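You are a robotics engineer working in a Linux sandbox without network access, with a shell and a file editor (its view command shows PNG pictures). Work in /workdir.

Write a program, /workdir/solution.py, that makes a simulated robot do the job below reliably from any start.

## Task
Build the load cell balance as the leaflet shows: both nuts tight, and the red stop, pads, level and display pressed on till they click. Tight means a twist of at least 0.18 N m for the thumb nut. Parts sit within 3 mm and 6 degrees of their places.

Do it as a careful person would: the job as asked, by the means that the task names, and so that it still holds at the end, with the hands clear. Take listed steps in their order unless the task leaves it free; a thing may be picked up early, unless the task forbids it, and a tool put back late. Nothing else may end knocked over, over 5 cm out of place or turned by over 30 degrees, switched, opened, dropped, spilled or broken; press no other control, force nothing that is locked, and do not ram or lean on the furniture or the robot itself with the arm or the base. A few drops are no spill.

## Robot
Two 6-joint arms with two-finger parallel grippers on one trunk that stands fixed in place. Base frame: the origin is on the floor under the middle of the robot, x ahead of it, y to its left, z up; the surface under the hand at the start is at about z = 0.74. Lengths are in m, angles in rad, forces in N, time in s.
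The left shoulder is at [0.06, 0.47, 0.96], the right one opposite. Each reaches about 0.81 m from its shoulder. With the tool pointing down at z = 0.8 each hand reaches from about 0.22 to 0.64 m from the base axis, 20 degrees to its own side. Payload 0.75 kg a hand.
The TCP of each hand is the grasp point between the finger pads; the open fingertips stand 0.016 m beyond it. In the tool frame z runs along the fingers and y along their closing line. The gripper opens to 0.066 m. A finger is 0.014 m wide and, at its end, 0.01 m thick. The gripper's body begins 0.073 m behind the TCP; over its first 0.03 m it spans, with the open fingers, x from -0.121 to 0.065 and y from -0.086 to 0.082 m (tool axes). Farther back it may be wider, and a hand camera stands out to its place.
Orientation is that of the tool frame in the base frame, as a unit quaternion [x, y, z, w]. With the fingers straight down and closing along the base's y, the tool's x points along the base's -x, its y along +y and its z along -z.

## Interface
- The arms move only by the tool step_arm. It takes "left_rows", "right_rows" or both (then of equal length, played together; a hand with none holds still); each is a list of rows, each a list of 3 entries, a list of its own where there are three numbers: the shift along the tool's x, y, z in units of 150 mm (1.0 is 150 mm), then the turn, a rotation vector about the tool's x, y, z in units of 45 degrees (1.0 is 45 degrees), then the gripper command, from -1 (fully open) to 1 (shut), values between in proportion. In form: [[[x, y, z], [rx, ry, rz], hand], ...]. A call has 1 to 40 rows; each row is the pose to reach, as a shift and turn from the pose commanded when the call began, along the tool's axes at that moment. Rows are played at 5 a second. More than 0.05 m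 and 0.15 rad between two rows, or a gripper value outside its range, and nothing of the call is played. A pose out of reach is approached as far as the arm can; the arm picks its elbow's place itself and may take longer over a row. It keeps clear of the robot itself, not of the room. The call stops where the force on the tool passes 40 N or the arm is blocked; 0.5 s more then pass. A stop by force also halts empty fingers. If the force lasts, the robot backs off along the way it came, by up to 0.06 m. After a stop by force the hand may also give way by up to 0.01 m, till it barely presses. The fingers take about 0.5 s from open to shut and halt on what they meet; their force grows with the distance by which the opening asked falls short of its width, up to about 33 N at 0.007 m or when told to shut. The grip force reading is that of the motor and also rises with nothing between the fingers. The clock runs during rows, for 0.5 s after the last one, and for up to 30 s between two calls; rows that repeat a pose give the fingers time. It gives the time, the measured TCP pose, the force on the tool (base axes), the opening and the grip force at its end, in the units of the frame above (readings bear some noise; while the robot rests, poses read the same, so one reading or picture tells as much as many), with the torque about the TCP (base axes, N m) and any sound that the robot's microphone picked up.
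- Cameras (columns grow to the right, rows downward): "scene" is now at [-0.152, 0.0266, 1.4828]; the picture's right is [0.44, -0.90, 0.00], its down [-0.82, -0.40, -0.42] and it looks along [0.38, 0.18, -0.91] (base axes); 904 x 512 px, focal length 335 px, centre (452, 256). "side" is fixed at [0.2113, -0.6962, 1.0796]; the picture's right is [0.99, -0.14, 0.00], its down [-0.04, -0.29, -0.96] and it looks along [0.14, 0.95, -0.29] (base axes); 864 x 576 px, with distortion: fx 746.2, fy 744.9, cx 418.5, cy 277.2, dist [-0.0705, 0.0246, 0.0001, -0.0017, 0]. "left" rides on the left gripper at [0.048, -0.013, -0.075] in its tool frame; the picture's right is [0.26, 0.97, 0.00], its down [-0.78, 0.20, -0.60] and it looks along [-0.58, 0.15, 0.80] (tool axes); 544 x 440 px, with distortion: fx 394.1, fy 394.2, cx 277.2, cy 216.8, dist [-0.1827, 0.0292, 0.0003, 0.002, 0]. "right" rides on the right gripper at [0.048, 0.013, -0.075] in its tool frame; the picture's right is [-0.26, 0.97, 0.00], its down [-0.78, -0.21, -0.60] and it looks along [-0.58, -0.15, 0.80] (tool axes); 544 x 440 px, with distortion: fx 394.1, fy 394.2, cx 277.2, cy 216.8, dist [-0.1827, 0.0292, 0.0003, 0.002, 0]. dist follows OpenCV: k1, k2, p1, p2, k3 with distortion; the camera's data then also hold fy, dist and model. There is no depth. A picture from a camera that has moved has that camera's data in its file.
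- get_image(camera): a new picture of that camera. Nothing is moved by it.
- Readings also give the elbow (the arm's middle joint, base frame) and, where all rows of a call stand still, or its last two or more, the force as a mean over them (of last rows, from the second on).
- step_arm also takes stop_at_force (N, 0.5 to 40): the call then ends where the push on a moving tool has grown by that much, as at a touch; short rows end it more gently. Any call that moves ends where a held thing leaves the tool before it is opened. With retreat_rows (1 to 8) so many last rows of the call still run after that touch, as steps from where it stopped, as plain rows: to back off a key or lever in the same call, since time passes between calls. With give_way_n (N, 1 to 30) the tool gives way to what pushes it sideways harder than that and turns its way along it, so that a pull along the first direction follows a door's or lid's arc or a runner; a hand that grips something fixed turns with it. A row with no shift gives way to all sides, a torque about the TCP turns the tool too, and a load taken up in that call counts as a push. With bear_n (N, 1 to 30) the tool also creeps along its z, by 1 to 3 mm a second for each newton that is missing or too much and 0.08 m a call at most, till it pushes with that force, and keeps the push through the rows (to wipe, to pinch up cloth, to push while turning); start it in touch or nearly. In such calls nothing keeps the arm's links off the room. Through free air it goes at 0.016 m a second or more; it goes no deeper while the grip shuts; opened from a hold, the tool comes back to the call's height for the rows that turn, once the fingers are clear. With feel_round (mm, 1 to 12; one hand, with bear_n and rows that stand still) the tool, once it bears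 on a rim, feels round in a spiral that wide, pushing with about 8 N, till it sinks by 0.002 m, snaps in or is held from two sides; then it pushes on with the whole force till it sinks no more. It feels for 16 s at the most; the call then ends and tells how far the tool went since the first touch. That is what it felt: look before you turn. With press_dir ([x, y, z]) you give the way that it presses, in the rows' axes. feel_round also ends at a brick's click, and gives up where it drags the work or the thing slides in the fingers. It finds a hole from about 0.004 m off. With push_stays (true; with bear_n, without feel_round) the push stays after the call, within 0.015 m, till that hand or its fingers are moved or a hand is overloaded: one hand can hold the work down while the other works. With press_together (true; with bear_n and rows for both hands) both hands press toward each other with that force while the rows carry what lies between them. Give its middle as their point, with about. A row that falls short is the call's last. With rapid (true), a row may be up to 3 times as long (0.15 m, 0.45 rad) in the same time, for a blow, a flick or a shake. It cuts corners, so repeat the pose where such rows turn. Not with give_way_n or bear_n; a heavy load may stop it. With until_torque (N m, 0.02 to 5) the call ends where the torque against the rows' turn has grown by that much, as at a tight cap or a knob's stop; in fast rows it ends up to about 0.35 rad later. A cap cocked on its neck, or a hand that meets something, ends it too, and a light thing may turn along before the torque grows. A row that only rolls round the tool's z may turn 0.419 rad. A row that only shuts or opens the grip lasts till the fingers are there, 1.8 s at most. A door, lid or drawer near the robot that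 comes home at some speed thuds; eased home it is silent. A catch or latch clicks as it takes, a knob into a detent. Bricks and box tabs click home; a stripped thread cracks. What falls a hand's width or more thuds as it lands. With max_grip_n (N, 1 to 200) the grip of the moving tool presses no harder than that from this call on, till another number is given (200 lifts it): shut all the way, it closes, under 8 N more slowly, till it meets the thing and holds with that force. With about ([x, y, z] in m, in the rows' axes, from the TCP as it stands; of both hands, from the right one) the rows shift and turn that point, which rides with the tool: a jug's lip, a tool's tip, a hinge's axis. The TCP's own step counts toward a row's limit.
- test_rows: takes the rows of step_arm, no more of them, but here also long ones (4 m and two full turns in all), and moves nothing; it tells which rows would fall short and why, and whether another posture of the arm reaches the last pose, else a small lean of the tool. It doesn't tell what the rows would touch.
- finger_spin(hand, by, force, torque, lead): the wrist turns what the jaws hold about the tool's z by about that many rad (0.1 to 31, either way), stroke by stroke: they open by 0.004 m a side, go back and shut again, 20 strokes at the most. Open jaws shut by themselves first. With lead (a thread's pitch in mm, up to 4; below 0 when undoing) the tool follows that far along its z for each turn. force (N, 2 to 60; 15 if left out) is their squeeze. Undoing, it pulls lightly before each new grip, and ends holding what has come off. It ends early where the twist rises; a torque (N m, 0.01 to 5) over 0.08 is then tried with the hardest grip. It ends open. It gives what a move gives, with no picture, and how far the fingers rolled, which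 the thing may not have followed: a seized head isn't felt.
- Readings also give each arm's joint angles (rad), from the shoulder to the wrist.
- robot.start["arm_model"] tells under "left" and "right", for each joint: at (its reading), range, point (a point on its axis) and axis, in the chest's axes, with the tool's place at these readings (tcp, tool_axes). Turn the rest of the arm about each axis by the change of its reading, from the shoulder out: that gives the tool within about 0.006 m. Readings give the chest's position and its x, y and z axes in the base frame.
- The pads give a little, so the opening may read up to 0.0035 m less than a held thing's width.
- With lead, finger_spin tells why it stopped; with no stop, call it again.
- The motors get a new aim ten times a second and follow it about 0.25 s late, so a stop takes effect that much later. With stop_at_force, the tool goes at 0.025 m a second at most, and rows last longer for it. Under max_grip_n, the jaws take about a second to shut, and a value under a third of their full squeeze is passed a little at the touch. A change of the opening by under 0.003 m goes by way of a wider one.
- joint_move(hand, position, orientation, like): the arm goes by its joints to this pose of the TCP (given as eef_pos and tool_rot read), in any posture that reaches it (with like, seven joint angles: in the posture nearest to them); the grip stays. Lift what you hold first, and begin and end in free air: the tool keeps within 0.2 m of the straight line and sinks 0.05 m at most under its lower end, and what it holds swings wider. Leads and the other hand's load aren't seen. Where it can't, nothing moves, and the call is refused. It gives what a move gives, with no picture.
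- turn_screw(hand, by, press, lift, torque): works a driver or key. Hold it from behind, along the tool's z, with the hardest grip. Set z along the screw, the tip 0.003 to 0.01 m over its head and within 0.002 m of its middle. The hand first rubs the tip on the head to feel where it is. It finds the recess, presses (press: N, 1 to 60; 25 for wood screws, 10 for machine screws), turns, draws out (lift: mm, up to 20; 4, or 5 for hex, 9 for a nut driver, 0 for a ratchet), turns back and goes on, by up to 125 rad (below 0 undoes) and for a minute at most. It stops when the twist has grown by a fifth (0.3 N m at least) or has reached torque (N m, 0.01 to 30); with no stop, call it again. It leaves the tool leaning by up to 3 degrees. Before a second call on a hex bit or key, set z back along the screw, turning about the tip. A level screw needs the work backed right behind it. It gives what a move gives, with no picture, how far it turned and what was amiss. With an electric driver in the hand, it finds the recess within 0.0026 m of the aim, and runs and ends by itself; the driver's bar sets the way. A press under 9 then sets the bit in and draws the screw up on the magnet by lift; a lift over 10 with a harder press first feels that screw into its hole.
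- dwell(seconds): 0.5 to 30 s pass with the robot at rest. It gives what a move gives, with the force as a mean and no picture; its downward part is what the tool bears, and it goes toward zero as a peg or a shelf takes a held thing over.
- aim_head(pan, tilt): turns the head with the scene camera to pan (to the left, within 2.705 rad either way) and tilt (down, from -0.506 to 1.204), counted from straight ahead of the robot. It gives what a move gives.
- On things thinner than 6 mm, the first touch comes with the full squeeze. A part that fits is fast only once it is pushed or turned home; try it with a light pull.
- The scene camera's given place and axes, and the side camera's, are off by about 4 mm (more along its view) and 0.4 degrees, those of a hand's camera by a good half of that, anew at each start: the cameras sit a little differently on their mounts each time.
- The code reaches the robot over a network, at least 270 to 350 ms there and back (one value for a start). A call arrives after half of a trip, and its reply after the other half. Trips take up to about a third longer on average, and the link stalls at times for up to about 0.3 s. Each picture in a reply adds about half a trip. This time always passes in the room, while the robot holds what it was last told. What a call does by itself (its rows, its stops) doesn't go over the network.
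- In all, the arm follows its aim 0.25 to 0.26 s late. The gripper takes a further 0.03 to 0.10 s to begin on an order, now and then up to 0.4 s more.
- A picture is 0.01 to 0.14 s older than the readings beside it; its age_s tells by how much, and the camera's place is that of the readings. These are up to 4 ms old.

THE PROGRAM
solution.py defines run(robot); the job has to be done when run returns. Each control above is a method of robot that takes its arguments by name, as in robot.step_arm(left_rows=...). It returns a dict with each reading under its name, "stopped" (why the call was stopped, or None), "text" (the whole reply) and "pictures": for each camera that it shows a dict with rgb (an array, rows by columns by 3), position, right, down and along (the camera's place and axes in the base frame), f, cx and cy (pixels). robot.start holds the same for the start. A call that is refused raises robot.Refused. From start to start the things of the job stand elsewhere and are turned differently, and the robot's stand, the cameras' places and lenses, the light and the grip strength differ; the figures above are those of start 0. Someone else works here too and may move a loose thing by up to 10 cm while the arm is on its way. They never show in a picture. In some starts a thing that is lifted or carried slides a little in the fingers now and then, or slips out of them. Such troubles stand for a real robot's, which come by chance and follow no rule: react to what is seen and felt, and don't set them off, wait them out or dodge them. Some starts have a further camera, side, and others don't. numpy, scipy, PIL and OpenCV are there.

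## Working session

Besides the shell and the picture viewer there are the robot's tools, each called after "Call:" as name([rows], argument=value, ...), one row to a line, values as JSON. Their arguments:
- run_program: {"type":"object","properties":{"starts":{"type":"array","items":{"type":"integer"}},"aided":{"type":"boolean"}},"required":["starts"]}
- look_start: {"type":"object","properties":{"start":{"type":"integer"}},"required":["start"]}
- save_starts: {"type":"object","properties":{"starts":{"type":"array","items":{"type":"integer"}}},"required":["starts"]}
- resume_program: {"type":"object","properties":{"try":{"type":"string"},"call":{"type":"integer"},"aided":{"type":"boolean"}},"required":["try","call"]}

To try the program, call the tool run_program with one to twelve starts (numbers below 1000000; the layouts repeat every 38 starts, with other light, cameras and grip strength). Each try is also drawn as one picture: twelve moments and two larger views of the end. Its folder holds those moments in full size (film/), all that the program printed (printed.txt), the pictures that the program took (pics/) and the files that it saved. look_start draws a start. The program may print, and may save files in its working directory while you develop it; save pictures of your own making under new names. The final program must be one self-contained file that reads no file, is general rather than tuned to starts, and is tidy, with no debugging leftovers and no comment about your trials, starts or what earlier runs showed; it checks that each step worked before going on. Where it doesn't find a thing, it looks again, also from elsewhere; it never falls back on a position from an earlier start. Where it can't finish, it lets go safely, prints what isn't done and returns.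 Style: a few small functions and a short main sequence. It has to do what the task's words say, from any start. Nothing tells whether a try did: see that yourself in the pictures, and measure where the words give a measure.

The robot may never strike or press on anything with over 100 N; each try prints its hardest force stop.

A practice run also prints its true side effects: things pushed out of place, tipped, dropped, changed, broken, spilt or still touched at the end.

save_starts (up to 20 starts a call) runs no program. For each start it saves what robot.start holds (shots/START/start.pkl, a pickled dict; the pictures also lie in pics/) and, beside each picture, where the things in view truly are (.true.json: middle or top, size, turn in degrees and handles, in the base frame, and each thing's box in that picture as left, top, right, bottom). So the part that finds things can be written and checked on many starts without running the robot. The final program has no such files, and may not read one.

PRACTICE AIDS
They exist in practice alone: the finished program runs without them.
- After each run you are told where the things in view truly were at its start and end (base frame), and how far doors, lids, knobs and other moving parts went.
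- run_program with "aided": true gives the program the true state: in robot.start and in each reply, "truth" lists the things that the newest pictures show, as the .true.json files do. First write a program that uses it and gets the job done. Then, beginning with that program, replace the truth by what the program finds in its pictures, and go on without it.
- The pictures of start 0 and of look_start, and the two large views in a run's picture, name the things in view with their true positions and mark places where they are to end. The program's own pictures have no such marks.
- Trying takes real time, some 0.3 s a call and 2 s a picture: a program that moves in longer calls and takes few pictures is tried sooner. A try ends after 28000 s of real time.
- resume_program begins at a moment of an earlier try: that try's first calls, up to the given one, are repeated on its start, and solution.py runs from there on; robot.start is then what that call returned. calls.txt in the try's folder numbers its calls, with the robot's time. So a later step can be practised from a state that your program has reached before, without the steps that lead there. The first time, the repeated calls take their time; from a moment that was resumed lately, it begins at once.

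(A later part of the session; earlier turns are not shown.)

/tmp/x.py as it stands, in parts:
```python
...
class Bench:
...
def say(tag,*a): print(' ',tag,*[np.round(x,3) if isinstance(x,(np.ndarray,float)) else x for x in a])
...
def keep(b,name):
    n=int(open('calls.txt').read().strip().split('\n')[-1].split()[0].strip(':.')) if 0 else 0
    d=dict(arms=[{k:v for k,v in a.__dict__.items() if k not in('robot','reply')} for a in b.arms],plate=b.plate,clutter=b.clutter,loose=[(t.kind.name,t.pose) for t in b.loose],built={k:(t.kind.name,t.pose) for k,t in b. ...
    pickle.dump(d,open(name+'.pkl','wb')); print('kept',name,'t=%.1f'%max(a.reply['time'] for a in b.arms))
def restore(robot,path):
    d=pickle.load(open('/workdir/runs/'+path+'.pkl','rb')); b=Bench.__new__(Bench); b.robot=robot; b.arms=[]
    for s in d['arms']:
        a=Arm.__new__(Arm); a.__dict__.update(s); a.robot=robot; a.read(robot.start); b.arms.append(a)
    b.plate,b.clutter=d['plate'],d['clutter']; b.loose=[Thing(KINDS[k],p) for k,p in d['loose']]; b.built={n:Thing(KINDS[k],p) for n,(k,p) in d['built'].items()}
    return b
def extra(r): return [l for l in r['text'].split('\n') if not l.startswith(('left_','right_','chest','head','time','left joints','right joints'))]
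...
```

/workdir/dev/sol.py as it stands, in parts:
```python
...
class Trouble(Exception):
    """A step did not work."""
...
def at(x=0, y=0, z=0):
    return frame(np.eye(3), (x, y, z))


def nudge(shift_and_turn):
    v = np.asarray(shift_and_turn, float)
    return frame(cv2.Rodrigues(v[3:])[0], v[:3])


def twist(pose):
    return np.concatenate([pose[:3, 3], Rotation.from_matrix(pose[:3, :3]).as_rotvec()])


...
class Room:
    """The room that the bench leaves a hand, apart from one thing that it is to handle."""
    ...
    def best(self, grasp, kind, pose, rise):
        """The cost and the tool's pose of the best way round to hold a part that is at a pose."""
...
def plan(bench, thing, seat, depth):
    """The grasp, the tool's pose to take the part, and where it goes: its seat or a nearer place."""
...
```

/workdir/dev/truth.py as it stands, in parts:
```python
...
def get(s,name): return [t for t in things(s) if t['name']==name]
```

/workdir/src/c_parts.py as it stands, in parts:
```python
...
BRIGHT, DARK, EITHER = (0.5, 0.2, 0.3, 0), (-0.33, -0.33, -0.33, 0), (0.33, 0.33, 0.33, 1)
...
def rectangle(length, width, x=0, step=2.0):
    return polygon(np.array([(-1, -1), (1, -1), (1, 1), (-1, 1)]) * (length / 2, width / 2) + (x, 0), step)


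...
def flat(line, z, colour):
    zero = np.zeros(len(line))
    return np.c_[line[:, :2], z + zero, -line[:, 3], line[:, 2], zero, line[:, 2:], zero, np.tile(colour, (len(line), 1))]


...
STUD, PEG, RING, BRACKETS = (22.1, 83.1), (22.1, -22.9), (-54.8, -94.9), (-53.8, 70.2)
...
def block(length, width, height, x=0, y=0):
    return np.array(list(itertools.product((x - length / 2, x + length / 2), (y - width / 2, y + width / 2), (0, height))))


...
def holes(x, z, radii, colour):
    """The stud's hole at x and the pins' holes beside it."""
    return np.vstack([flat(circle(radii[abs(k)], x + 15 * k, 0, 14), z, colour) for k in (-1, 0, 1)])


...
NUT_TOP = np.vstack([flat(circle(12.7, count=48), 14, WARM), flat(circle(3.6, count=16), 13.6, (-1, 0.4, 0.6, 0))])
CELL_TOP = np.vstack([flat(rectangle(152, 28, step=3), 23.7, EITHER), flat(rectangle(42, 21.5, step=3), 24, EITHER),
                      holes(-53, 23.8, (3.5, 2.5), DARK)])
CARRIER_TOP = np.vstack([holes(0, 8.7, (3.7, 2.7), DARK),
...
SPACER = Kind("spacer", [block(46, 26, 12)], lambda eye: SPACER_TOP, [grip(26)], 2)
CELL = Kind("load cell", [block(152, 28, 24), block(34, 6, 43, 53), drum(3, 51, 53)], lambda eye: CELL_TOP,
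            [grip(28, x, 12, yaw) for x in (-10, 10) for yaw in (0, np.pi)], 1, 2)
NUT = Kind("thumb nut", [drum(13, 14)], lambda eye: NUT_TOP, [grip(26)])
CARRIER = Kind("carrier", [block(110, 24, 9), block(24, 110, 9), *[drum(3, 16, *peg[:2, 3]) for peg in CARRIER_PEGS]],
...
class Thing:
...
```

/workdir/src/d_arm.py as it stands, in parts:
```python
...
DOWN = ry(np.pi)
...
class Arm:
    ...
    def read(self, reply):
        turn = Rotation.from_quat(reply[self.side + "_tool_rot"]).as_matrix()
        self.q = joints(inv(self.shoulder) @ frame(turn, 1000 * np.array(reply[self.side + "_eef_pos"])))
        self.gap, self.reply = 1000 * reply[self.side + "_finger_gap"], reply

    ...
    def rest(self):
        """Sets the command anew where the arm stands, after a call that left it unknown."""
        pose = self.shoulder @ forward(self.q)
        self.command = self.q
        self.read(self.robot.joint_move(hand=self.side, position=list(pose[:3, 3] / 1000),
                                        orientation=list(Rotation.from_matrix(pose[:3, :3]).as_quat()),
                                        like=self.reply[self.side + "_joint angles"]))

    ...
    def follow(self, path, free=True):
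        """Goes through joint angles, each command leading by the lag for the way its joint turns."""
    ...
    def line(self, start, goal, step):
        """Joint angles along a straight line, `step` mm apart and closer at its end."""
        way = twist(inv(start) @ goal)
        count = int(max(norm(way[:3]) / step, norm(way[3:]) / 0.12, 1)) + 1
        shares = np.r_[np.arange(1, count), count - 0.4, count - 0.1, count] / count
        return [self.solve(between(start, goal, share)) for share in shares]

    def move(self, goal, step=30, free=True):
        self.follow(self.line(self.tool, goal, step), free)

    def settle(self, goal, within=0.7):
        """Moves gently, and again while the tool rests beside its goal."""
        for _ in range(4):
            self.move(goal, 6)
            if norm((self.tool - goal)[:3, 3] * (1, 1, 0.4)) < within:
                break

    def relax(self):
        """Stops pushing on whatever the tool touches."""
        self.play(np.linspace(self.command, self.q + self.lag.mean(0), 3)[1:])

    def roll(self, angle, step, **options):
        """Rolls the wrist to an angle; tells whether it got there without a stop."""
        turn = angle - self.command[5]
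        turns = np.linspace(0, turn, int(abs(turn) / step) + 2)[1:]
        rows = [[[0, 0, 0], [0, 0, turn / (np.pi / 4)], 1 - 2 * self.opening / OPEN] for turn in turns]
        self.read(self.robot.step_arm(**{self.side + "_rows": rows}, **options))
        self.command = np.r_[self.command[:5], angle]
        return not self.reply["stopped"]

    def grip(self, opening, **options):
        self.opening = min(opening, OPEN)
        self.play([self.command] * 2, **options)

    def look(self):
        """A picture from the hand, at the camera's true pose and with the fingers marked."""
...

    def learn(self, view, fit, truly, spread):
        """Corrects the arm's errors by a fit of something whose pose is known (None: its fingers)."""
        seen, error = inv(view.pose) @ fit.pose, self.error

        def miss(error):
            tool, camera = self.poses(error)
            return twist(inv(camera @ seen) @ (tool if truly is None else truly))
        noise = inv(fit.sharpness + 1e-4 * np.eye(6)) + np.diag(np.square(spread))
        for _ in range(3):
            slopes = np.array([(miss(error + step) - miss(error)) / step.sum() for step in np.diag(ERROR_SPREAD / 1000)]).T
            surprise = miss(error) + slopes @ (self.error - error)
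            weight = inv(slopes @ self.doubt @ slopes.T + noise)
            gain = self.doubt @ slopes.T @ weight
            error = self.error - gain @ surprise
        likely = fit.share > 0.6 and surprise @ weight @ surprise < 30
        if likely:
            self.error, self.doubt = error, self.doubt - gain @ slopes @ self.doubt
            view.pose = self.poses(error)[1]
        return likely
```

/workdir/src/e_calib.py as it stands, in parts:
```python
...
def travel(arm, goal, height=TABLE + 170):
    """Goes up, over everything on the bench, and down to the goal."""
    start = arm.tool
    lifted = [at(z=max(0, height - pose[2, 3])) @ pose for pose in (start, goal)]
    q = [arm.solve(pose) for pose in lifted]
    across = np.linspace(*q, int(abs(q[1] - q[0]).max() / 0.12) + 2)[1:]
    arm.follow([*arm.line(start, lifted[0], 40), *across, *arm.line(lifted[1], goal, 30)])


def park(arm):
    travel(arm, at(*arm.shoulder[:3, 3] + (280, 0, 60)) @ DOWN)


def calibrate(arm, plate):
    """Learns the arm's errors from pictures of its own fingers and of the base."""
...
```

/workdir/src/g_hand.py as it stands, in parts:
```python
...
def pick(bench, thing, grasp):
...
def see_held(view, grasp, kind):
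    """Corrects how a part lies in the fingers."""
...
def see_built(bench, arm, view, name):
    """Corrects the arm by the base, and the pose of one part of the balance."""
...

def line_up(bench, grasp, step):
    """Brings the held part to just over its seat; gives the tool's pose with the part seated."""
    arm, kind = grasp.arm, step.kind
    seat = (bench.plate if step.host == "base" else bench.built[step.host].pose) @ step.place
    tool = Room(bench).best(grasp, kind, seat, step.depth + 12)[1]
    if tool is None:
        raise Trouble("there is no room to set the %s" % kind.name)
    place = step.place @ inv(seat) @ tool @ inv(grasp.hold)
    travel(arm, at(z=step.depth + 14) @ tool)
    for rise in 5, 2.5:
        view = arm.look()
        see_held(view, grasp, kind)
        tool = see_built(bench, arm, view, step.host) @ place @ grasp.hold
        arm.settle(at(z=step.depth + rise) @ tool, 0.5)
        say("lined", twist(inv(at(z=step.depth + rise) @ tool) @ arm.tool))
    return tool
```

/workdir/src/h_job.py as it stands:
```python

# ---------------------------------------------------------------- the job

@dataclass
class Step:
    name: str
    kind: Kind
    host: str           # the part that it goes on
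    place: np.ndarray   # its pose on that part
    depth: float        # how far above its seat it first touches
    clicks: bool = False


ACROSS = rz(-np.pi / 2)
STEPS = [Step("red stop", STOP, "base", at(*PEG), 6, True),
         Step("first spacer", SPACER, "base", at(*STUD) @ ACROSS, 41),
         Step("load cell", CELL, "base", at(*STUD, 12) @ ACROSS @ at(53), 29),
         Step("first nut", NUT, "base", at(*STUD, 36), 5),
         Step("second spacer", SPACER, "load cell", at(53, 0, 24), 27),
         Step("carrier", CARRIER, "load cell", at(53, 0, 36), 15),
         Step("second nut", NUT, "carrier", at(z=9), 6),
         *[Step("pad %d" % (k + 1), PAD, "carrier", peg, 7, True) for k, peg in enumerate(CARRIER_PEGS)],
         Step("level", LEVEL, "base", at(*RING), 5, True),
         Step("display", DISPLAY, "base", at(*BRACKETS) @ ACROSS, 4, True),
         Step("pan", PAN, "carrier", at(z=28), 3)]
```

Call:
resume_program(try="014_start0", call=190, aided=true)

```text
start 0: the program ran to its end; ended at 475 s after 41 calls; force stops 0; side effects: kit nut0 is still touched; picture: runs/015_start0/film.png
truly, at the start (base frame, m): blue spacer middle [0.371, 0.468, 0.746], turned -43.0 degrees; bar load cell middle [0.371, 0.355, 0.765], turned 5.0 degrees; blue spacer middle [0.506, 0.344, 0.746], turned -120.0 degrees; pan carrier middle [0.309, -0.108, 0.748], turned 179.0 degrees; round pan middle [0.525, -0.159, 0.753], turned -180.0 degrees; overload stop middle [0.266, 0.397, 0.746], turned -37.0 degrees; thumb nut middle [0.4, 0.29, 0.747], turned -66.0 degrees; thumb nut middle [0.503, 0.285, 0.747], turned 69.0 degrees; bubble level middle [0.547, 0.193, 0.748], turned -132.0 degrees; display module middle [0.497, 0.113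, 0.751], turned 96.0 degrees; pan pad middle [0.253, 0.162, 0.749], turned -105.0 degrees; pan pad middle [0.33, 0.404, 0.749], turned 79.0 degrees; pan pad middle [0.481, -0.068, 0.749], turned -135.0 degrees; pan pad middle [0.52, -0.034, 0.749], turned 103.0 degrees; balance base middle [0.365, 0.13, 0.768], turned -90.0 degrees; yellow tipped slug middle [0.35, -0.31, 0.76], turned 0.0 degrees
truly, at the end (base frame, m): blue spacer middle [0.385, 0.213, 0.76], turned -89.0 degrees; bar load cell middle [0.385, 0.16, 0.791], turned -90.0 degrees; blue spacer middle [0.506, 0.344, 0.746], turned -120.0 degrees; pan carrier middle [0.309, -0.108, 0.748], turned 179.0 degrees; round pan middle [0.525, -0.159, 0.753], turned -180.0 degrees; overload stop middle [0.386, 0.107, 0.76], turned -57.0 degrees; thumb nut middle [0.385, 0.213, 0.795], turned -40.0 degrees; thumb nut middle [0.503, 0.285, 0.747], turned 69.0 degrees; bubble level middle [0.547, 0.193, 0.748], turned -132.0 degrees; display module middle [0.497, 0.113, 0.751], turned 96.0 degrees; pan pad middle [0.253, 0.162, 0.749], turned -105.0 degrees; pan pad middle [0.33, 0.404, 0.749], turned 79.0 degrees; pan pad middle [0.481, -0.068, 0.749], turned -135.0 degrees; pan pad middle [0.52, -0.034, 0.749], turned 103.0 degrees; balance base middle [0.364, 0.13, 0.768], turned -90.0 degrees; check weight body middle [0.385, -0.46, 0.788], turned -90.0 degrees
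start [-1.38  1.45 -2.02] q 1.756 c 1.756 -0.2 33.3 24.400000000000002 ['taken'] 0.788 -45.0 [0.385, 0.16, 0.791] -90.0
shut [-1.38  1.65 -2.32] q -2.014 c -2.000 -0.08 32.8 24.299999999999997 [] 0.788 -45.0 [0.385, 0.16, 0.791] -90.0
t=0.15 [-1.38  1.66 -2.33] q -1.977 c -1.614 -0.19 33.1 24.299999999999997 ['stopped in row 4 (left hand): the torque'] 0.788 -47.0 [0.385, 0.16, 0.791] -90.0
t=0.2 [-1.38  1.65 -2.33] q -1.956 c -1.582 -0.22 33.4 24.299999999999997 ['stopped in row 4 (left hand): the torque'] 0.788 -49.0 [0.385, 0.16, 0.791] -90.0
t=0.25 [-1.38  1.57 -2.33] q -1.920 c -1.562 -0.18 33.3 24.299999999999997 ['stopped in row 4 (left hand): the torque'] 0.788 -50.0 [0.385, 0.16, 0.791] -90.0
t=0.3 [-1.39  1.64 -2.22] q -1.874 c -1.528 -0.13 32.8 24.5 ['stopped in row 4 (left hand): the torque'] 0.788 -53.0 [0.385, 0.16, 0.791] -90.0
t=0.35 [-0.99  1.81 -2.21] q -1.507 c -1.475 0.18 32.9 24.6 [] 0.788 -56.0 [0.385, 0.16, 0.791] -90.0
t=0.4 [-1.17  1.5  -2.13] q -1.130 c -1.104 0.25 33.0 24.400000000000002 [] 0.788 -57.0 [0.385, 0.16, 0.791] -90.0
t=0.5 [-0.97  1.31 -2.13] q -0.752 c -0.728 0.24 32.8 24.8 [] 0.788 -59.0 [0.385, 0.16, 0.791] -90.0
t=0.6 [-1.28  0.78 -2.02] q -0.381 c -0.350 0.3 32.6 24.7 [] 0.788 -60.0 [0.385, 0.16, 0.791] -90.0
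undo t=0.1 [-1.4   0.72 -2.  ] q -0.403 c -0.677 0.27 32.7 24.7 ['stopped in row 3 (left hand): the torque'] 0.788 -60.0 [0.385, 0.161, 0.791] -90.0
undo t=0.15 [-1.39  0.75 -2.03] q -0.422 c -0.703 0.15 33.1 24.7 ['stopped in row 4 (left hand): the torque'] 0.788 -60.0 [0.385, 0.161, 0.791] -90.0
undo t=0.2 [-1.39  0.84 -2.02] q -0.567 c -0.722 0.12 33.1 24.7 ['stopped in row 11 (left hand): the torqu'] 0.788 -59.0 [0.385, 0.16, 0.791] -90.0
undo t=0.25 [-1.38  0.86 -2.02] q -0.617 c -0.867 0.03 32.6 24.7 ['stopped in row 6 (left hand): the torque'] 0.788 -59.0 [0.385, 0.16, 0.791] -90.0
undo t=0.3 [-1.49  0.84 -2.01] q -0.710 c -0.917 0.17 33.4 24.9 ['stopped in row 8 (left hand): the torque'] 0.788 -56.0 [0.385, 0.16, 0.791] -90.0
undo t=0.4 [-1.39  0.92 -2.02] q -0.979 c -1.010 -0.2 33.3 24.9 [] 0.788 -40.0 [0.385, 0.16, 0.791] -90.0
```

```bash
cd /workdir; python3 - <<'E'
p='src/d_arm.py'; s=open(p).read()
s=s.replace('''        self.command = np.r_[self.command[:5], angle]
        return not self.reply["stopped"]
''','''        self.command = self.q if self.reply["stopped"] else np.r_[self.command[:5], angle]
        return not self.reply["stopped"]
''')
s=s.replace('''    def learn(self, view''','''    def allow_for(self, plate, spread):
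        """Allows for the base having slid on the bench, since all poses are reckoned from it."""
        link = inv(self.shoulder) @ plate
        change = np.array([twist(link @ nudge(step) @ inv(link)) for step in np.diag([1, 1, 0, 0, 0, 0.01]) * spread])
        self.doubt[12:, 12:] += change.T @ change

    def learn(self, view''')
open(p,'w').write(s)
p='src/c_parts.py'; s=open(p).read()
s=s.replace("""flat(rectangle(152, 28, step=3), 23.7, EITHER), flat(rectangle(42, 21.5, step=3), 24, EITHER),
                      holes(-53, 23.8,""","""flat(rectangle(152, 28, step=3), 22.6, EITHER), flat(rectangle(42, 21.5, step=3), 22.9, EITHER),
                      holes(-53, 22.7,""").replace("block(152, 28, 24)","block(152, 28, 23)")
s=s.replace("NUT_TOP, [grip(26)])","NUT_TOP, [grip(26, z=10.5)])")
open(p,'w').write(s)
p='src/h_job.py'; s=open(p).read()
s=s.replace("at(*STUD, 12) @ ACROSS @ at(53), 29","at(*STUD, 11.6) @ ACROSS @ at(53), 30").replace("at(*STUD, 36), 5","at(*STUD, 34.3), 7.5")
s=s.replace("at(53, 0, 24), 27","at(53, 0, 22.7), 28.5").replace("at(53, 0, 36), 15","at(53, 0, 34.3), 17").replace("at(z=9), 6)","at(z=9), 7.5)")
s+='''

def seat_of(bench, step):
    return (bench.plate if step.host == "base" else bench.built[step.host].pose) @ step.place


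def mount(bench, step):
    for _ in range(3):
        seat = seat_of(bench, step)
        plans = [(*plan(bench, thing, seat, step.depth), thing) for thing in bench.loose if thing.kind is step.kind]
        grasp, goal, _, thing = min(plans, key=lambda plan: plan[2])
        say(step.name, grasp.arm.side, np.degrees(grasp.lean), goal is seat)
        for arm in bench.arms:
            if arm is not grasp.arm and not arm.parked:
                park(arm)
        pick(bench, thing, grasp)
        if goal is seat:
            break
        set_down(bench, thing, grasp, goal)
    bench.loose.remove(thing)
    fit_on(bench, grasp, step)
'''
open(p,'w').write(s)
p='src/e_calib.py'; s=open(p).read()
s=s.replace('''    arm.follow([*arm.line(start, lifted[0], 40)''','''    arm.parked = False
    arm.follow([*arm.line(start, lifted[0], 40)''').replace('''(280, 0, 60)) @ DOWN)
''','''(280, 0, 60)) @ DOWN)
    arm.parked = True
''')
open(p,'w').write(s)
p='src/g_hand.py'; s=open(p).read()
s=s[:s.index('def line_up')]+'''def line_up(bench, grasp, step, place, rises, offset=(0, 0)):
    """Brings the held part to just over its seat by sight; gives the tool's pose with the part seated."""
    arm = grasp.arm
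    for rise in rises:
        view = arm.look()
        see_held(view, grasp, step.kind)
        tool = at(*offset) @ see_built(bench, arm, view, step.host) @ place @ grasp.hold
        arm.settle(at(z=step.depth + rise) @ tool, 0.5 if rise < 4 else 3)
    say("lined", twist(inv(at(z=step.depth + rise) @ tool) @ arm.tool))
    return tool


def lower(arm, tool, step):
    """Lowers a part over what holds it and presses it home; tells whether it got there."""
    last = 2.5 if step.kind is NUT else -16 if step.clicks else -4
    for goal in np.linspace(step.depth - 4.5, last, int((step.depth - 4.5 - last) / (3 if step.clicks else 6)) + 2):
        arm.move(at(z=goal) @ tool, 3, free=False)
        height = (arm.tool - tool)[2, 3]
        say("lower", goal, (arm.tool - tool)[:3, 3], arm.reply[arm.side + "_contact_force"], extra(arm.reply))
        if step.clicks and "heard: snap" in arm.reply["text"]:
            return True
        if height > max(goal + 3, step.depth - 2.5 if step.clicks or step.kind is NUT else 2.5):
            return step.kind is NUT
    return not step.clicks


def screw(arm, tool, lean):
    """Runs a nut down its stud stroke by stroke, and tightens it."""
    middle, reach = (0, 2.6) if abs(lean) < 0.05 else (arm.q[5], 1.2)
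    turned = 0
    for torque in 0.15, 0.24, 0.33:
        while turned < 65:
            turned -= arm.q[5]
            free = arm.roll(middle + reach, 0.3 if torque < 0.2 else 0.03, until_torque=torque)
            turned += arm.q[5]
            say("stroke", torque, turned, (arm.tool - tool)[:3, 3], arm.reply[arm.side + "_torque"], arm.gap, free)
            arm.grip(36)
            if not free or torque > 0.2:
                break
            arm.roll(middle - reach, 0.41)
            arm.grip(0)
        arm.roll(middle - 0.2, 0.41)
        reach = 0.2
        if torque < 0.3:
            arm.grip(0)
    arm.rest()


def let_go(grasp):
    arm = grasp.arm
    arm.relax()
    arm.grip(grasp.width + 12)
    arm.move(at(z=32) @ arm.tool, 10)


def set_down(bench, thing, grasp, spot):
    arm = grasp.arm
    tool = Room(bench, thing).best(grasp, thing.kind, spot, 20)[1]
    spot = tool @ inv(grasp.hold)
    travel(arm, at(z=20) @ tool)
    see_held(arm.look(), grasp, thing.kind)
    arm.move(at(z=-4) @ spot @ grasp.hold, 3, free=False)
    let_go(grasp)
    thing.pose = spot


def fit_on(bench, grasp, step):
    arm, kind, seat = grasp.arm, step.kind, seat_of(bench, step)
    tool = Room(bench).best(grasp, kind, seat, step.depth + 12)[1]
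    if tool is None:
        raise Trouble("there is no room to set the %s" % kind.name)
    place = step.place @ inv(seat) @ tool @ inv(grasp.hold)
    travel(arm, at(z=step.depth + 45) @ tool)
    rises = 10, 2.5
    for offset in (0, 0), (0, 0), (1.2, 0), (-1.2, 0), (0, 1.2), (0, -1.2):
        tool = line_up(bench, grasp, step, place, rises, offset)
        if lower(arm, tool, step):
            break
        arm.move(at(z=step.depth + 10) @ tool, 6)
        rises = 2.5,
    else:
        raise Trouble("the %s does not go on" % step.name)
    if kind is NUT:
        screw(arm, tool, grasp.lean)
    let_go(grasp)
    for each in bench.arms:
        each.allow_for(bench.plate, 2 if kind is NUT else 0.4)
    bench.built[step.name] = Thing(kind, seat_of(bench, step) @ inv(step.place) @ place)
    see_built(bench, arm, arm.look(), step.name)
'''
open(p,'w').write(s)
p='dev/aid.py'; s=open(p).read()
s=s.replace("a.__dict__.update(s); a.robot","a.parked=a.side=='right' if 0 else False; a.__dict__.update(s); a.robot")
open(p,'w').write(s)
E
cat > dev/x5.py <<'E'
def run(robot):
    if robot.start['time']>1: b=restore(robot,FROM)
    else:
        b=Bench(robot)
        for a in b.arms: calibrate(a,b.plate); park(a)
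        keep(b,'calibrated')
    for st in STEPS:
        if st.name in b.built: continue
        mount(b,st); keep(b,st.name)
    for a in b.arms: park(a)
FROM='011_start0/calibrated'
E
cat dev/dbg.py dev/aid.py dev/x5.py > /tmp/x.py; dev/build.sh /tmp/x.py; dev/py - <<'E'
from truth import *
for s in range(38):
    b=get(s,'balance base'); print(s,[round(1000*x) for x in b[0]['centre'][:2]] if b else None,end='; ')
E
```

```text
953 solution.py
0 [365, 130]; 1 [415, 30]; 2 None; 3 [415, -20]; 4 [415, -20]; 5 [415, 30]; 6 [415, -20]; 7 [415, 80]; 8 [365, 80]; 9 [415, 80]; 10 [365, -70]; 11 [415, 80]; 12 None; 13 None; 14 [365, 30]; 15 [415, -20]; 16 [415, -20]; 17 [415, 80]; 18 None; 19 [365, 130]; 20 [415, 80]; 21 [465, -20]; 22 [465, 30]; 23 [415, 80]; 24 [415, -20]; 25 [415, 80]; 26 [465, 30]; 27 [415, 180]; 28 [415, 80]; 29 [365, 80]; 30 [465, 80]; 31 [415, -20]; 32 [415, 30]; 33 [415, 80]; 34 [365, 130]; 35 [415, 30]; 36 None; 37 [365, -70]; 
```

Call:
run_program(starts=[0,26], aided=true)

```text
start 0: the program crashed; ended at 1089 s after 467 calls; force stops 0; side effects: kit pan is still touched; kit pan does not stay where it was left; picture: runs/016_start0/film.png
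truly, at the start (base frame, m): blue spacer middle [0.371, 0.468, 0.746], turned -43.0 degrees; bar load cell middle [0.371, 0.355, 0.765], turned 5.0 degrees; blue spacer middle [0.506, 0.344, 0.746], turned -120.0 degrees; pan carrier middle [0.309, -0.108, 0.748], turned 179.0 degrees; round pan middle [0.525, -0.159, 0.753], turned -180.0 degrees; overload stop middle [0.266, 0.397, 0.746], turned -37.0 degrees; thumb nut middle [0.4, 0.29, 0.747], turned -66.0 degrees; thumb nut middle [0.503, 0.285, 0.747], turned 69.0 degrees; bubble level middle [0.547, 0.193, 0.748], turned -132.0 degrees; display module middle [0.497, 0.113, 0.751], turned 96.0 degrees; pan pad middle [0.253, 0.162, 0.749], turned -105.0 degrees; pan pad middle [0.33, 0.404, 0.749], turned 79.0 degrees; pan pad middle [0.481, -0.068, 0.749], turned -135.0 degrees; pan pad middle [0.52, -0.034, 0.749], turned 103.0 degrees; balance base middle [0.365, 0.13, 0.768], turned -90.0 degrees; yellow tipped slug middle [0.35, -0.31, 0.76], turned 0.0 degrees
truly, at the end (base frame, m): blue spacer middle [0.386, 0.213, 0.76], turned -89.0 degrees; bar load cell middle [0.387, 0.16, 0.791], turned -89.0 degrees; blue spacer middle [0.388, 0.106, 0.794], turned 91.0 degrees; pan carrier middle [0.388, 0.106, 0.808], turned -89.0 degrees; round pan middle [0.385, 0.111, 0.89], turned -127.0 degrees; overload stop middle [0.386, 0.107, 0.76], turned -59.0 degrees; thumb nut middle [0.388, 0.107, 0.816], turned -71.0 degrees; thumb nut middle [0.386, 0.213, 0.795], turned 62.0 degrees; bubble level middle [0.31, 0.034, 0.762], turned -165.0 degrees; display module middle [0.31, 0.199, 0.765], turned -89.0 degrees; pan pad middle [0.434, 0.107, 0.818], turned -148.0 degrees; pan pad middle [0.388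, 0.06, 0.818], turned 45.0 degrees; pan pad middle [0.387, 0.152, 0.818], turned -119.0 degrees; pan pad middle [0.342, 0.105, 0.818], turned 120.0 degrees; balance base middle [0.364, 0.13, 0.768], turned -90.0 degrees; blue weight case middle [0.3, 0.58, 0.748], turned -84.0 degrees
 share 0.91 hits 41 [-0.2 -0.1  0.5] [ 1.  2. -1.]
  lined [ 0.26  0.22  0.71 -0.    0.   -0.  ]
  lower 0.5 [ 0.01 -0.08  1.12] [-0.2, 1.1, 3.7] []
  lower -2.25 [0.5  0.19 0.24] [-0.8, 2.3, 8.6] ['heard: snap']
  [111] plate True share 0.98 hits 42 [-0.3  0.   0.2] [ 1.  1. -0.]
  [112] host share 0.81 hits 58 [-0.1  0.1 -0.1] [-0. -0. -0.]
kept level t=969.5
  display left 20.0 False
  [113] sight share 0.78 hits 142 [-0.9 -1.2  1.1] [  0.   1. -11.]
  [114] sight share 0.82 hits 149 [-0.2 -0.3 -0.1] [ 0.  3. -3.]
  grip 34.8 36 [-0.54 -0.67  0.54 -0.    0.    0.  ]
  [115] held share 0.95 hits 144 [-0.9  0.5  0.2] [ 6.  9. -2.]
  display left 0.0 True
  [116] sight share 0.85 hits 154 [-1.4  1.   0.3] [0. 1. 6.]
  [117] sight share 0.84 hits 153 [ 0.  -0.3  0.3] [0. 0. 1.]
  grip 35.0 36 [ 0.14 -1.08 -0.9   0.   -0.   -0.  ]
  [118] held share 0.96 hits 151 [0.1 1.  0.1] [14.  4. -2.]
  [119] plate False share 0.62 hits 16 [ 0.5  0.7 -0.3] [-0. -1.  1.]
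  [120] held share 0.92 hits 145 [-0.   0.1  0. ] [ 5.  1. -1.]
  [121] plate False share 0.67 hits 24 [ 0.3  0.9 -0.3] [ 1. -2.  2.]
  lined [-1.55  0.    0.69 -0.   -0.01 -0.  ]
  lower -0.5 [-0.1   0.18  0.83] [1.2, 0.0, 5.5] []
  lower -3.083 [0.7  0.47 0.08] [0.1, 0.5, 14.7] ['heard: snap']
  [122] plate True share 1.00 hits 57 [ 0.1  0.3 -0.3] [ 3. -7. -1.]
  [123] host share 0.78 hits 142 [-0.3 -0.1 -0.3] [1. 1. 3.]
kept display t=1052.9
  pan right 0.0 True
  [124] sight share 1.00 hits 116 [ 0.5  1.  -0.4] [0. 1. 0.]
  [125] sight share 0.96 hits 68 [-0.3  0.6  0.1] [0. 1. 0.]
  grip 2.6 2 [ 0.14 -0.57 -1.36  0.   -0.    0.01]
  [126] held share 0.05 hits 1 [ 0.9  1.  -0.7] [ -7.   1. -10.]
Traceback (most recent call last):
  File "solution.py", line 951, in run
    mount(b,st); keep(b,st.name)
    ~~~~~^^^^^^
  File "solution.py", line 891, in mount
    fit_on(bench, grasp, step)
    ~~~~~~^^^^^^^^^^^^^^^^^^^^
  File "solution.py", line 831, in fit_on
    tool = line_up(bench, grasp, step, place, rises, offset)
  File "solution.py", line 761, in line_up
    see_held(view, grasp, step.kind)
    ~~~~~~~~^^^^^^^^^^^^^^^^^^^^^^^^
  File "solution.py", line 728, in see_held
    raise Trouble("the %s is not in the fingers" % kind.name)
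<run_path>.Trouble: the pan is not in the fingers

start 26: the program crashed; ended at 512 s after 227 calls; force stops 0; side effects: kit spacer0 is still touched; picture: runs/016_start26/film.png
truly, at the start (base frame, m): blue spacer middle [0.583, 0.195, 0.746], turned -151.0 degrees; bar load cell middle [0.457, 0.202, 0.765], turned -10.0 degrees; blue spacer middle [0.648, 0.354, 0.746], turned 142.0 degrees; pan carrier middle [0.401, -0.29, 0.748], turned 43.0 degrees; round pan middle [0.568, -0.293, 0.753], turned -95.0 degrees; overload stop middle [0.492, 0.368, 0.746], turned 21.0 degrees; thumb nut middle [0.651, 0.267, 0.747], turned -149.0 degrees; thumb nut middle [0.667, -0.125, 0.747], turned 174.0 degrees; bubble level middle [0.39, 0.264, 0.748], turned -113.0 degrees; display module middle [0.553, -0.157, 0.751], turned -18.0 degrees; pan pad middle [0.672, 0.172, 0.749], turned -59.0 degrees; pan pad middle [0.537, 0.304, 0.749], turned -36.0 degrees; pan pad middle [0.58, 0.131, 0.749], turned -88.0 degrees; pan pad middle [0.349, -0.065, 0.749], turned -103.0 degrees; balance base middle [0.465, 0.03, 0.768], turned -90.0 degrees; blue weight case middle [0.4, 0.48, 0.748], turned -84.0 degrees
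truly, at the end (base frame, m): blue spacer middle [0.487, 0.005, 0.834], turned 91.0 degrees; bar load cell middle [0.487, 0.06, 0.791], turned -88.0 degrees; blue spacer middle [0.486, 0.113, 0.76], turned 92.0 degrees; pan carrier middle [0.401, -0.29, 0.748], turned 43.0 degrees; round pan middle [0.568, -0.293, 0.753], turned -95.0 degrees; overload stop middle [0.486, 0.007, 0.76], turned -13.0 degrees; thumb nut middle [0.486, 0.113, 0.796], turned 54.0 degrees; thumb nut middle [0.667, -0.125, 0.747], turned 174.0 degrees; bubble level middle [0.39, 0.264, 0.748], turned -113.0 degrees; display module middle [0.553, -0.157, 0.751], turned -18.0 degrees; pan pad middle [0.672, 0.172, 0.749], turned -59.0 degrees; pan pad middle [0.537, 0.304, 0.749], turned -36.0 degrees; pan pad middle [0.58, 0.131, 0.749], turned -88.0 degrees; pan pad middle [0.349, -0.065, 0.749], turned -103.0 degrees; balance base middle [0.464, 0.03, 0.768], turned -90.0 degrees; green tipped slug middle [0.405, -0.41, 0.76], turned 0.0 degrees
0.   -0.  ]
  [37] held share 0.65 hits 55 [-0.5  0.  -0.6] [ 2.  7. -7.]
  [38] plate True share 0.84 hits 94 [ 1.1 -2.3  0.3] [-1. -1. -2.]
  [39] host share 0.05 hits 1 [-0.1 -0.  -0. ] [-0.  0. -0.]
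  [40] held share 0.62 hits 53 [-0.   0.1 -0. ] [-4.  2.  1.]
  [41] plate True share 0.85 hits 76 [ 0.4 -0.8  0. ] [-1. -1. -9.]
  [42] host share 0.09 hits 1 [0. 0. 0.] [-0. -0.  0.]
  lined [-0.2   0.99 -0.98 -0.01 -0.   -0.  ]
  lower 24.0 [ 0.54 -0.73 28.55] [3.2, -1.7, 7.3] []
  [43] held share 0.63 hits 54 [-0.   0.1 -0. ] [ 0. -0.  0.]
  [44] plate True share 0.84 hits 70 [ 0.3 -0.7 -0.2] [-1.  0. -7.]
  [45] host share 0.09 hits 1 [0.  0.1 0. ] [-0. -0.  0.]
  lined [-0.23  0.05 -1.83  0.    0.    0.  ]
  lower 24.0 [-0.39  0.01 28.65] [-7.0, 7.9, 3.4] []
  [46] held share 0.62 hits 53 [ 0. -0.  0.] [-3.  1.  1.]
  [47] plate True share 0.86 hits 81 [ 0.2 -0.6  0.1] [-1. -1. -6.]
  [48] host share 0.08 hits 1 [0. 0. 0.] [-0. -0.  0.]
  lined [-1.12  1.2   0.14 -0.   -0.    0.01]
  lower 24.0 [ 0.92 -0.39 27.28] [9.7, -9.0, -1.4] []
  [49] held share 0.62 hits 53 [0. 0. 0.] [ 1.  1. -0.]
  [50] plate True share 0.82 hits 73 [ 0.5 -1.2 -0. ] [-1. -0. -5.]
  [51] host share 0.00 hits 0 [ 0. -0. -0.] [ 0.  0. -0.]
  lined [0.54 0.21 0.41 0.   0.   0.  ]
  lower 24.0 [-0.04 -1.27 29.16] [16.7, -15.7, -1.8] []
  [52] held share 0.62 hits 53 [0.  0.1 0. ] [ 2. -0.  0.]
  [53] plate True share 0.80 hits 69 [-0.2 -0.  -0.1] [-1. -0. -4.]
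  [54] host share 0.09 hits 1 [-0.  -0.1 -0. ] [ 0.  0. -1.]
  lined [ 0.51 -0.03  0.76 -0.   -0.   -0.01]
  lower 24.0 [ 0.36 -0.62 28.61] [-12.5, 10.5, 2.0] []
  [55] held share 0.62 hits 53 [-0. -0.  0.] [-2.  1.  1.]
  [56] plate True share 0.86 hits 88 [ 0.1 -0.4 -0.3] [-2.  0. -3.]
  [57] host share 0.00 hits 0 [0. 0. 0.] [-0. -0.  0.]
  lined [ 0.31 -0.11  2.15  0.    0.    0.  ]
  lower 24.0 [ 0.66 -0.97 29.15] [13.1, -12.9, -2.1] []
Traceback (most recent call last):
  File "solution.py", line 951, in run
    mount(b,st); keep(b,st.name)
    ~~~~~^^^^^^
  File "solution.py", line 891, in mount
    fit_on(bench, grasp, step)
    ~~~~~~^^^^^^^^^^^^^^^^^^^^
  File "solution.py", line 837, in fit_on
    raise Trouble("the %s does not go on" % step.name)
<run_path>.Trouble: the second spacer does not go on
```

```bash
cd /workdir/runs/016_start0; grep -v "lined\|  lower.*\[\]$" printed.txt | cut -c1-120 | sed -n '1,175p' | awk '{printf "%s | ", $0; if (NR%2==0) print ""}' | sed 's/share//g; s/  */ /g'
```

```text
kept calibrated t=82.4 | red stop left 0.0 True | 
 [0] sight 0.92 hits 35 [-0.2 0.4 -1.2] [ 0. -0. -0.] | [1] sight 0.95 hits 36 [ 0.5 0.3 -0.6] [-0. -0. -0.] | 
 grip 15.1 16 [-0.74 0.11 0.22 0. -0. -0. ] | [2] held 0.83 hits 15 [ 0.4 0.5 -0.4] [ 5. -2. -1.] | 
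 [3] plate True 0.91 hits 50 [-0. -0.1 -0.3] [ 0. 0. -1.] | [4] held 1.00 hits 18 [-0.1 0.1 0. ] [ 1. 0. -0.] | 
 [5] plate False 1.00 hits 16 [-0.3 -0. -0.3] [ 0. 0. -0.] | lower -4.333 [ 0.66 0.12 -2.48] [-1.7, 2.6, 4.6] ['heard: snap'] | 
 [6] plate True 0.97 hits 29 [-0.1 -0.1 -0.8] [1. 1. 0.] | [7] host 0.68 hits 26 [ 0.1 -0.1 -0.2] [-0. -0. -0.] | 
kept red stop t=130.2 | first spacer left 0.0 True | 
 [8] sight 0.97 hits 111 [-0.7 -0.3 0.5] [0. 0. 6.] | [9] sight 0.89 hits 101 [-0.1 0.4 -0.6] [0. 1. 1.] | 
 grip 25.4 26 [-0.7 1.04 -0.17 -0. -0. 0. ] | [10] held 0.59 hits 54 [ 1.3 1.4 -0.6] [ 1. -10. -3.] | 
 [11] plate True 0.89 hits 126 [-0.4 -0.3 -0.5] [ 0. -2. -1.] | [12] held 0.61 hits 55 [-0. 0. -0.1] [-2. -3. -1.] | 
 [13] plate True 0.87 hits 97 [-0.4 -0.2 -0.3] [-0. -3. -1.] | [14] plate True 0.83 hits 85 [-0. -0.3 -0. ] [-1. 1. -1.] | 
 [15] host 0.81 hits 92 [-0.2 0. -0.3] [-0. 0. 6.] | kept first spacer t=187.3 | 
 load cell left 0.0 True | [16] sight 0.96 hits 140 [-0.4 1. 0.9] [0. 1. 8.] | 
 [17] sight 0.98 hits 120 [ 0.3 0.4 -1. ] [0. 2. 0.] | grip 27.5 28 [-0.85 -0.3 0.16 0. -0. 0. ] | 
 [18] held 0.78 hits 77 [ 0.5 -0. -0.4] [-1. 5. -3.] | [19] plate True 1.00 hits 42 [ 0.1 0.3 -0.3] [ 2. -1. -0.] | 
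 [20] held 0.71 hits 70 [ 0. -0. -0.] [-1. -0. 0.] | [21] plate True 0.91 hits 51 [ 0.3 -0. -0.1] [ 1. -1. 0.] | 
 [22] plate True 0.90 hits 71 [ 0.1 -0.4 -0.3] [-1. 2. -0.] | [23] host 0.74 hits 89 [ 0.4 0.7 -0.5] [-1. 1. 5.] | 
kept load cell t=244.9 | first nut left 0.0 True | 
 [24] sight 1.00 hits 64 [1.8 0.1 1. ] [ 0. -0. 0.] | [25] sight 0.89 hits 57 [-0.2 0.3 -0.3] [ 0. -0. -0.] | 
 grip 24.5 26 [-1.05 0.27 -0.71 -0. -0. 0. ] | [26] held 0.64 hits 30 [ 0. -1.1 0.4] [-5. -2. -0.] | 
 [27] plate False 1.00 hits 19 [0.1 0.8 0.2] [ 0. -0. 1.] | [28] held 0.64 hits 30 [ 0. -0.1 -0.2] [-0. -1. -0.] | 
 [29] plate False 1.00 hits 22 [0. 0.2 0.1] [-0. -1. 3.] | stroke 0.15 2.709 [-0.05 0.88 4.47] [-0.1, 0.04, 0.06] 24.5 True | 
 stroke 0.15 7.898 [ 0.71 1.03 -0.5 ] [0.1, 0.08, 0.05] 24.4 True | stroke 0.15 13.094 [-0.28 0.76 -1.28] [-0.24, -0.31, 0.05] 24.6 True | 
 stroke 0.15 18.281 [-0.29 0.73 -2.26] [-0.1, -0.15, 0.06] 24.6 True | stroke 0.15 23.464 [-1.11 0.89 -3.1 ] [0.01, -0.06, 0.06] 24.4 True | 
 stroke 0.15 28.652 [-1.4 0.82 -3.85] [-0.02, -0.16, 0.02] 24.6 True | stroke 0.15 33.838 [-1.79 0.95 -4.17] [0.05, -0.16, 0.03] 24.4 True | 
 stroke 0.15 38.365 [-1.2 0.83 -4.24] [-0.03, -0.04, -0.28] 24.4 False | stroke 0.24 38.5 [-0.89 0.86 -4.16] [-0.11, -0.08, -0.17] 24.5 False | 
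 stroke 0.33 38.817 [-0.49 0.55 -4.23] [-0.03, -0.19, -0.11] 24.5 False | [30] plate True 1.00 hits 29 [-0.7 0.5 -0.4] [ 0. -1. 6.] | 
 [31] host 0.91 hits 58 [ 0.2 0.1 -0.2] [0. 0. 0.] | kept first nut t=396.8 | 
 second spacer left 0.0 True | [32] sight 0.92 hits 105 [-2.1 1.8 0.8] [-0. -0. -9.] | 
 [33] sight 0.84 hits 96 [ 0. 0. -0.2] [-0. -1. 0.] | grip 25.3 26 [-0.08 -1.41 1.03 -0. 0. -0. ] | 
 [34] held 0.62 hits 56 [-0. 1.2 -0.5] [ 9. 17. -3.] | [35] plate True 0.89 hits 57 [-0. -0.6 -0.3] [ 1. -1. -2.] | 
 [36] host 1.00 hits 18 [-0.3 0. 0.1] [ 0. -0. -0.] | [37] held 0.62 hits 56 [-0.1 0. -0.3] [ 4. 5. -1.] | 
 [38] plate True 1.00 hits 42 [ 0.2 -0.2 0.1] [ 2. 1. -2.] | [39] host 1.00 hits 22 [-0.6 0.2 0.2] [ 0. -1. -1.] | 
 [40] plate True 1.00 hits 49 [ 0.1 -0.6 -0.2] [-0. 2. -0.] | [41] host 0.86 hits 98 [-0.7 -0.2 -0.2] [0. 0. 5.] | 
kept second spacer t=449.9 | carrier left 10.0 True | 
 [42] sight 0.83 hits 186 [ 0.8 -0.7 2. ] [ 1. -1. -3.] | [43] sight 0.69 hits 110 [-0.2 0.1 0.2] [ 1. -0. 0.] | 
 grip 23.3 24 [-1.25 -0.07 0.24 -0. -0. 0. ] | [44] held 0.75 hits 84 [-0.3 1.3 -0.7] [5. 0. 4.] | 
 [45] plate True 0.85 hits 50 [0.4 0.4 0.2] [-2. 1. 1.] | [46] host 0.64 hits 54 [0.3 0.1 0.1] [ 1. -0. 2.] | 
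 [47] held 0.77 hits 88 [ 0. -0. 0.] [ 1. 0. -1.] | [48] plate True 0.80 hits 28 [ 0.3 -0. 0.2] [-2. 0. 1.] | 
 [49] host 0.68 hits 45 [ 0.2 -0. -0. ] [-0. 0. -0.] | [50] plate True 0.80 hits 33 [ 0. 0.3 -0.3] [-2. 2. -0.] | 
 [51] host 0.67 hits 116 [ 0.2 -0.2 -0.1] [ 0. -2. 7.] | kept carrier t=492.5 | 
 second nut left 0.0 True | [52] sight 0.98 hits 63 [0.5 1.8 0.9] [-0. -0. 0.] | 
 [53] sight 0.81 hits 52 [-0. -0.1 0. ] [-0. 0. -0.] | grip 24.5 26 [ 0.07 0.43 0.77 -0. 0. -0. ] | 
 [54] held 0.70 hits 32 [-0.1 0.6 -0.3] [2. 3. 0.] | [55] plate True 0.87 hits 69 [-0.2 0. 0.3] [-2. -1. 2.] | 
 [56] host 0.77 hits 92 [0.2 0. 0.5] [ 0. 0. -1.] | [57] held 0.74 hits 34 [ 0. 0.1 -0.1] [0. 3. 0.] | 
 [58] plate True 0.83 hits 62 [-0.2 0.1 0.3] [-1. 2. -0.] | [59] host 0.80 hits 77 [-0.2 -0.1 0.1] [-1. 1. 0.] | 
 stroke 0.15 2.647 [1.63 0.28 5.31] [0.09, 0.14, 0.01] 24.5 True | stroke 0.15 7.841 [ 3.61 -0.25 2.27] [0.24, 0.2, 0.0] 24.5 True | 
 stroke 0.15 13.022 [ 3.91 -0.15 1.47] [0.27, 0.24, -0.01] 24.5 True | stroke 0.15 18.213 [ 4.31 -0.25 0.67] [-0.12, -0.17, 0.01] 24.1 True | 
 stroke 0.15 23.405 [ 2.8 -0.06 -0.5 ] [0.21, 0.26, 0.05] 24.6 True | stroke 0.15 28.589 [ 3. -0.16 -1.5 ] [-0.14, -0.19, 0.04] 24.6 True | 
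 stroke 0.15 33.779 [ 3. -0.06 -1.9 ] [0.21, 0.14, -0.02] 24.7 True | stroke 0.15 38.196 [ 2.42 1.26 -2.37] [-0.3, -0.26, -0.2] 24.5 False | 
 stroke 0.24 38.575 [ 1.2 0.17 -2.48] [0.22, 0.18, 0.28] 24.5 True | stroke 0.33 38.962 [ 1. 0.47 -2.38] [0.05, -0.04, 0.18] 24.6 True | 
 [60] plate True 0.94 hits 51 [-0.1 -0.1 -0.1] [ 0. -0. 1.] | [61] host 1.00 hits 64 [-0.2 0.7 -0. ] [-0. 0. -0.] | 
kept second nut t=653.5 | pad 1 left 0.0 True | 
 [62] sight 0.95 hits 40 [ 1.5 -3.1 -1.4] [-0. 0. -0.] | [63] sight 0.98 hits 41 [ 0.1 -0.5 -0.4] [-0. 0. -0.] | 
 grip 13.0 14 [ 1.19 0.11 0.58 -0. 0. -0. ] | [64] held 1.00 hits 18 [0.5 0.1 0.1] [-1. -2. -0.] | 
 [65] plate True 1.00 hits 34 [ 0. -0. 0.] [-0. -0. -0.] | [66] host 0.73 hits 82 [ 0. 0.5 -0.1] [-1. 0. -3.] | 
 [67] held 0.89 hits 16 [0. 0.3 0. ] [ 0. 4. -0.] | [68] plate True 0.97 hits 28 [-0. 0. -0.] [-0. -0. 0.] | 
 [69] host 0.54 hits 47 [-0. -0.1 -0.1] [-0. 0. -0.] | lower -5.429 [ 1.19 -0.13 -3.01] [-2.8, 6.0, 4.5] ['heard: snap'] | 
 [70] plate True 1.00 hits 38 [-0.1 0.1 -0.1] [ 0. 0. -0.] | [71] host 0.64 hits 27 [ 0. 0.1 -0.1] [-0. 0. -0.] | 
kept pad 1 t=703.1 | pad 2 left 0.0 True | 
 [72] sight 0.93 hits 39 [-1.8 1.9 -1. ] [ 0. 0. -0.] | [73] sight 0.95 hits 40 [ 0. 0.2 -0.3] [ 0. -0. 0.] | 
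 grip 13.0 14 [ 0.34 -0.35 0.68 -0. 0. -0.01] | [74] held 1.00 hits 17 [-0.3 0.3 0.5] [-3. 1. -0.] | 
 [75] plate True 1.00 hits 47 [ 0.3 -0.1 0.1] [ 0. 0. -1.] | [76] host 0.81 hits 56 [-0.1 0.1 0. ] [-0. -0. -0.] | 
 [77] held 1.00 hits 17 [-0. -0.1 0.1] [-2. 2. -0.] | [78] plate False 1.00 hits 23 [0.4 0.1 0.1] [-1. -1. 2.] | 
 [79] host 0.90 hits 46 [-0.1 0.1 -0.1] [0. 0. 1.] | lower -5.429 [ 0.92 0.03 -2.82] [5.1, -3.4, 8.9] ['heard: snap'] | 
 [80] plate True 1.00 hits 27 [ 0.2 -0.1 0.1] [-1. -1. 1.] | [81] host 0.93 hits 39 [ 0.4 -0.2 -0.5] [ 1. 1. -0.] | 
kept pad 2 t=753.3 | pad 3 right 5.0 False | 
 [82] sight 1.00 hits 42 [ 0.2 -0.2 -1.8] [-0. 0. -0.] | [83] sight 1.00 hits 42 [-0.3 -0.3 -0.1] [-0. -0. -0.] | 
 grip 12.9 14 [ 2.22 -0.73 1.91 -0. 0. 0. ] | [84] held 1.00 hits 15 [-1. 0.7 0.7] [ 7. 7. -1.] | 
 pad 3 left 0.0 True | [85] sight 1.00 hits 42 [-0.9 -2. -1.1] [ 0. -0. -0.] | 
 [86] sight 1.00 hits 42 [0.3 0.2 0.1] [-0. -0. -0.] | grip 13.2 14 [-0.34 0.27 -1.47 -0. -0.01 0. ] | 
 [87] held 0.89 hits 16 [-0.6 0.3 0.4] [ 1. 6. -1.] | [88] plate True 0.83 hits 85 [-0.2 0.1 -0.2] [-0. -2. -1.] | 
 [89] host 0.89 hits 81 [-0.3 -0.3 0. ] [-0. -1. 1.] | [90] held 0.94 hits 17 [-0.1 0.2 -0.2] [ 4. -1. -0.] | 
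 [91] plate True 0.91 hits 39 [ 0.1 0. -0.1] [1. 1. 0.] | [92] host 0.93 hits 62 [ 0.2 -0. -0.2] [ 1. -1. -1.] | 
 lower -5.429 [ 1.1 -0.62 -2.66] [2.8, -1.1, 9.6] ['heard: snap'] | [93] plate True 0.84 hits 64 [-0.1 -0.4 -0.2] [2. 0. 0.] | 
 [94] host 1.00 hits 42 [ 0.1 -0. -0.4] [ 1. -0. -0.] | kept pad 3 t=859.5 | 
 pad 4 right 15.0 True | [95] sight 1.00 hits 42 [-0.6 -1.4 -2.3] [-0. -0. 0.] | 
 [96] sight 1.00 hits 42 [-0.1 -0. -0. ] [-0. -0. 0.] | grip 12.9 14 [-0.74 -0.21 -1.15 -0. 0. -0. ] | 
 [97] held 0.74 hits 14 [-0.2 -1.3 1.3] [-6. 8. -0.] | [98] plate True 0.88 hits 140 [-0.5 -0.4 -0.1] [-1. 2. 6.] | 
 [99] host 0.77 hits 86 [ 0.2 0. -0.3] [0. 1. 1.] | [100] held 0.89 hits 17 [-0.1 0.5 0.6] [5. 1. 0.] | 
 [101] plate True 0.92 hits 97 [0.2 0.2 0.1] [-0. 3. 1.] | [102] host 0.68 hits 56 [-0. 0.2 -0.2] [-0. 1. -1.] | 
 lower -5.429 [ 0.62 0.57 -1.81] [-2.1, -2.8, 10.1] ['heard: snap'] | [103] plate True 0.91 hits 132 [-0.1 -0.1 -0.1] [0. 2. 1.] | 
 [104] host 0.79 hits 33 [ 0.1 0.1 -0.3] [-0. -0. 0.] | kept pad 4 t=921.3 | 
 level left 0.0 True | [105] sight 0.94 hits 68 [-1.6 1.5 -0.2] [ 0. -0. -0.] | 
 [106] sight 0.97 hits 70 [0.2 0.1 0.2] [ 0. -0. 0.] | grip 20.2 22 [ 0.64 0.39 0.94 0. -0. -0. ] | 
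 [107] held 1.00 hits 47 [-0.7 0. -0.3] [ 3. -3. -0.] | [108] plate True 0.92 hits 61 [0.1 0.1 0.7] [-0. 1. 0.] | 
 [109] held 0.94 hits 44 [-0. -0. 0.1] [-0. 1. -0.] | [110] plate True 0.91 hits 41 [-0.2 -0.1 0.5] [ 1. 2. -1.] | 
 lower -2.25 [0.5 0.19 0.24] [-0.8, 2.3, 8.6] ['heard: snap'] | 
```

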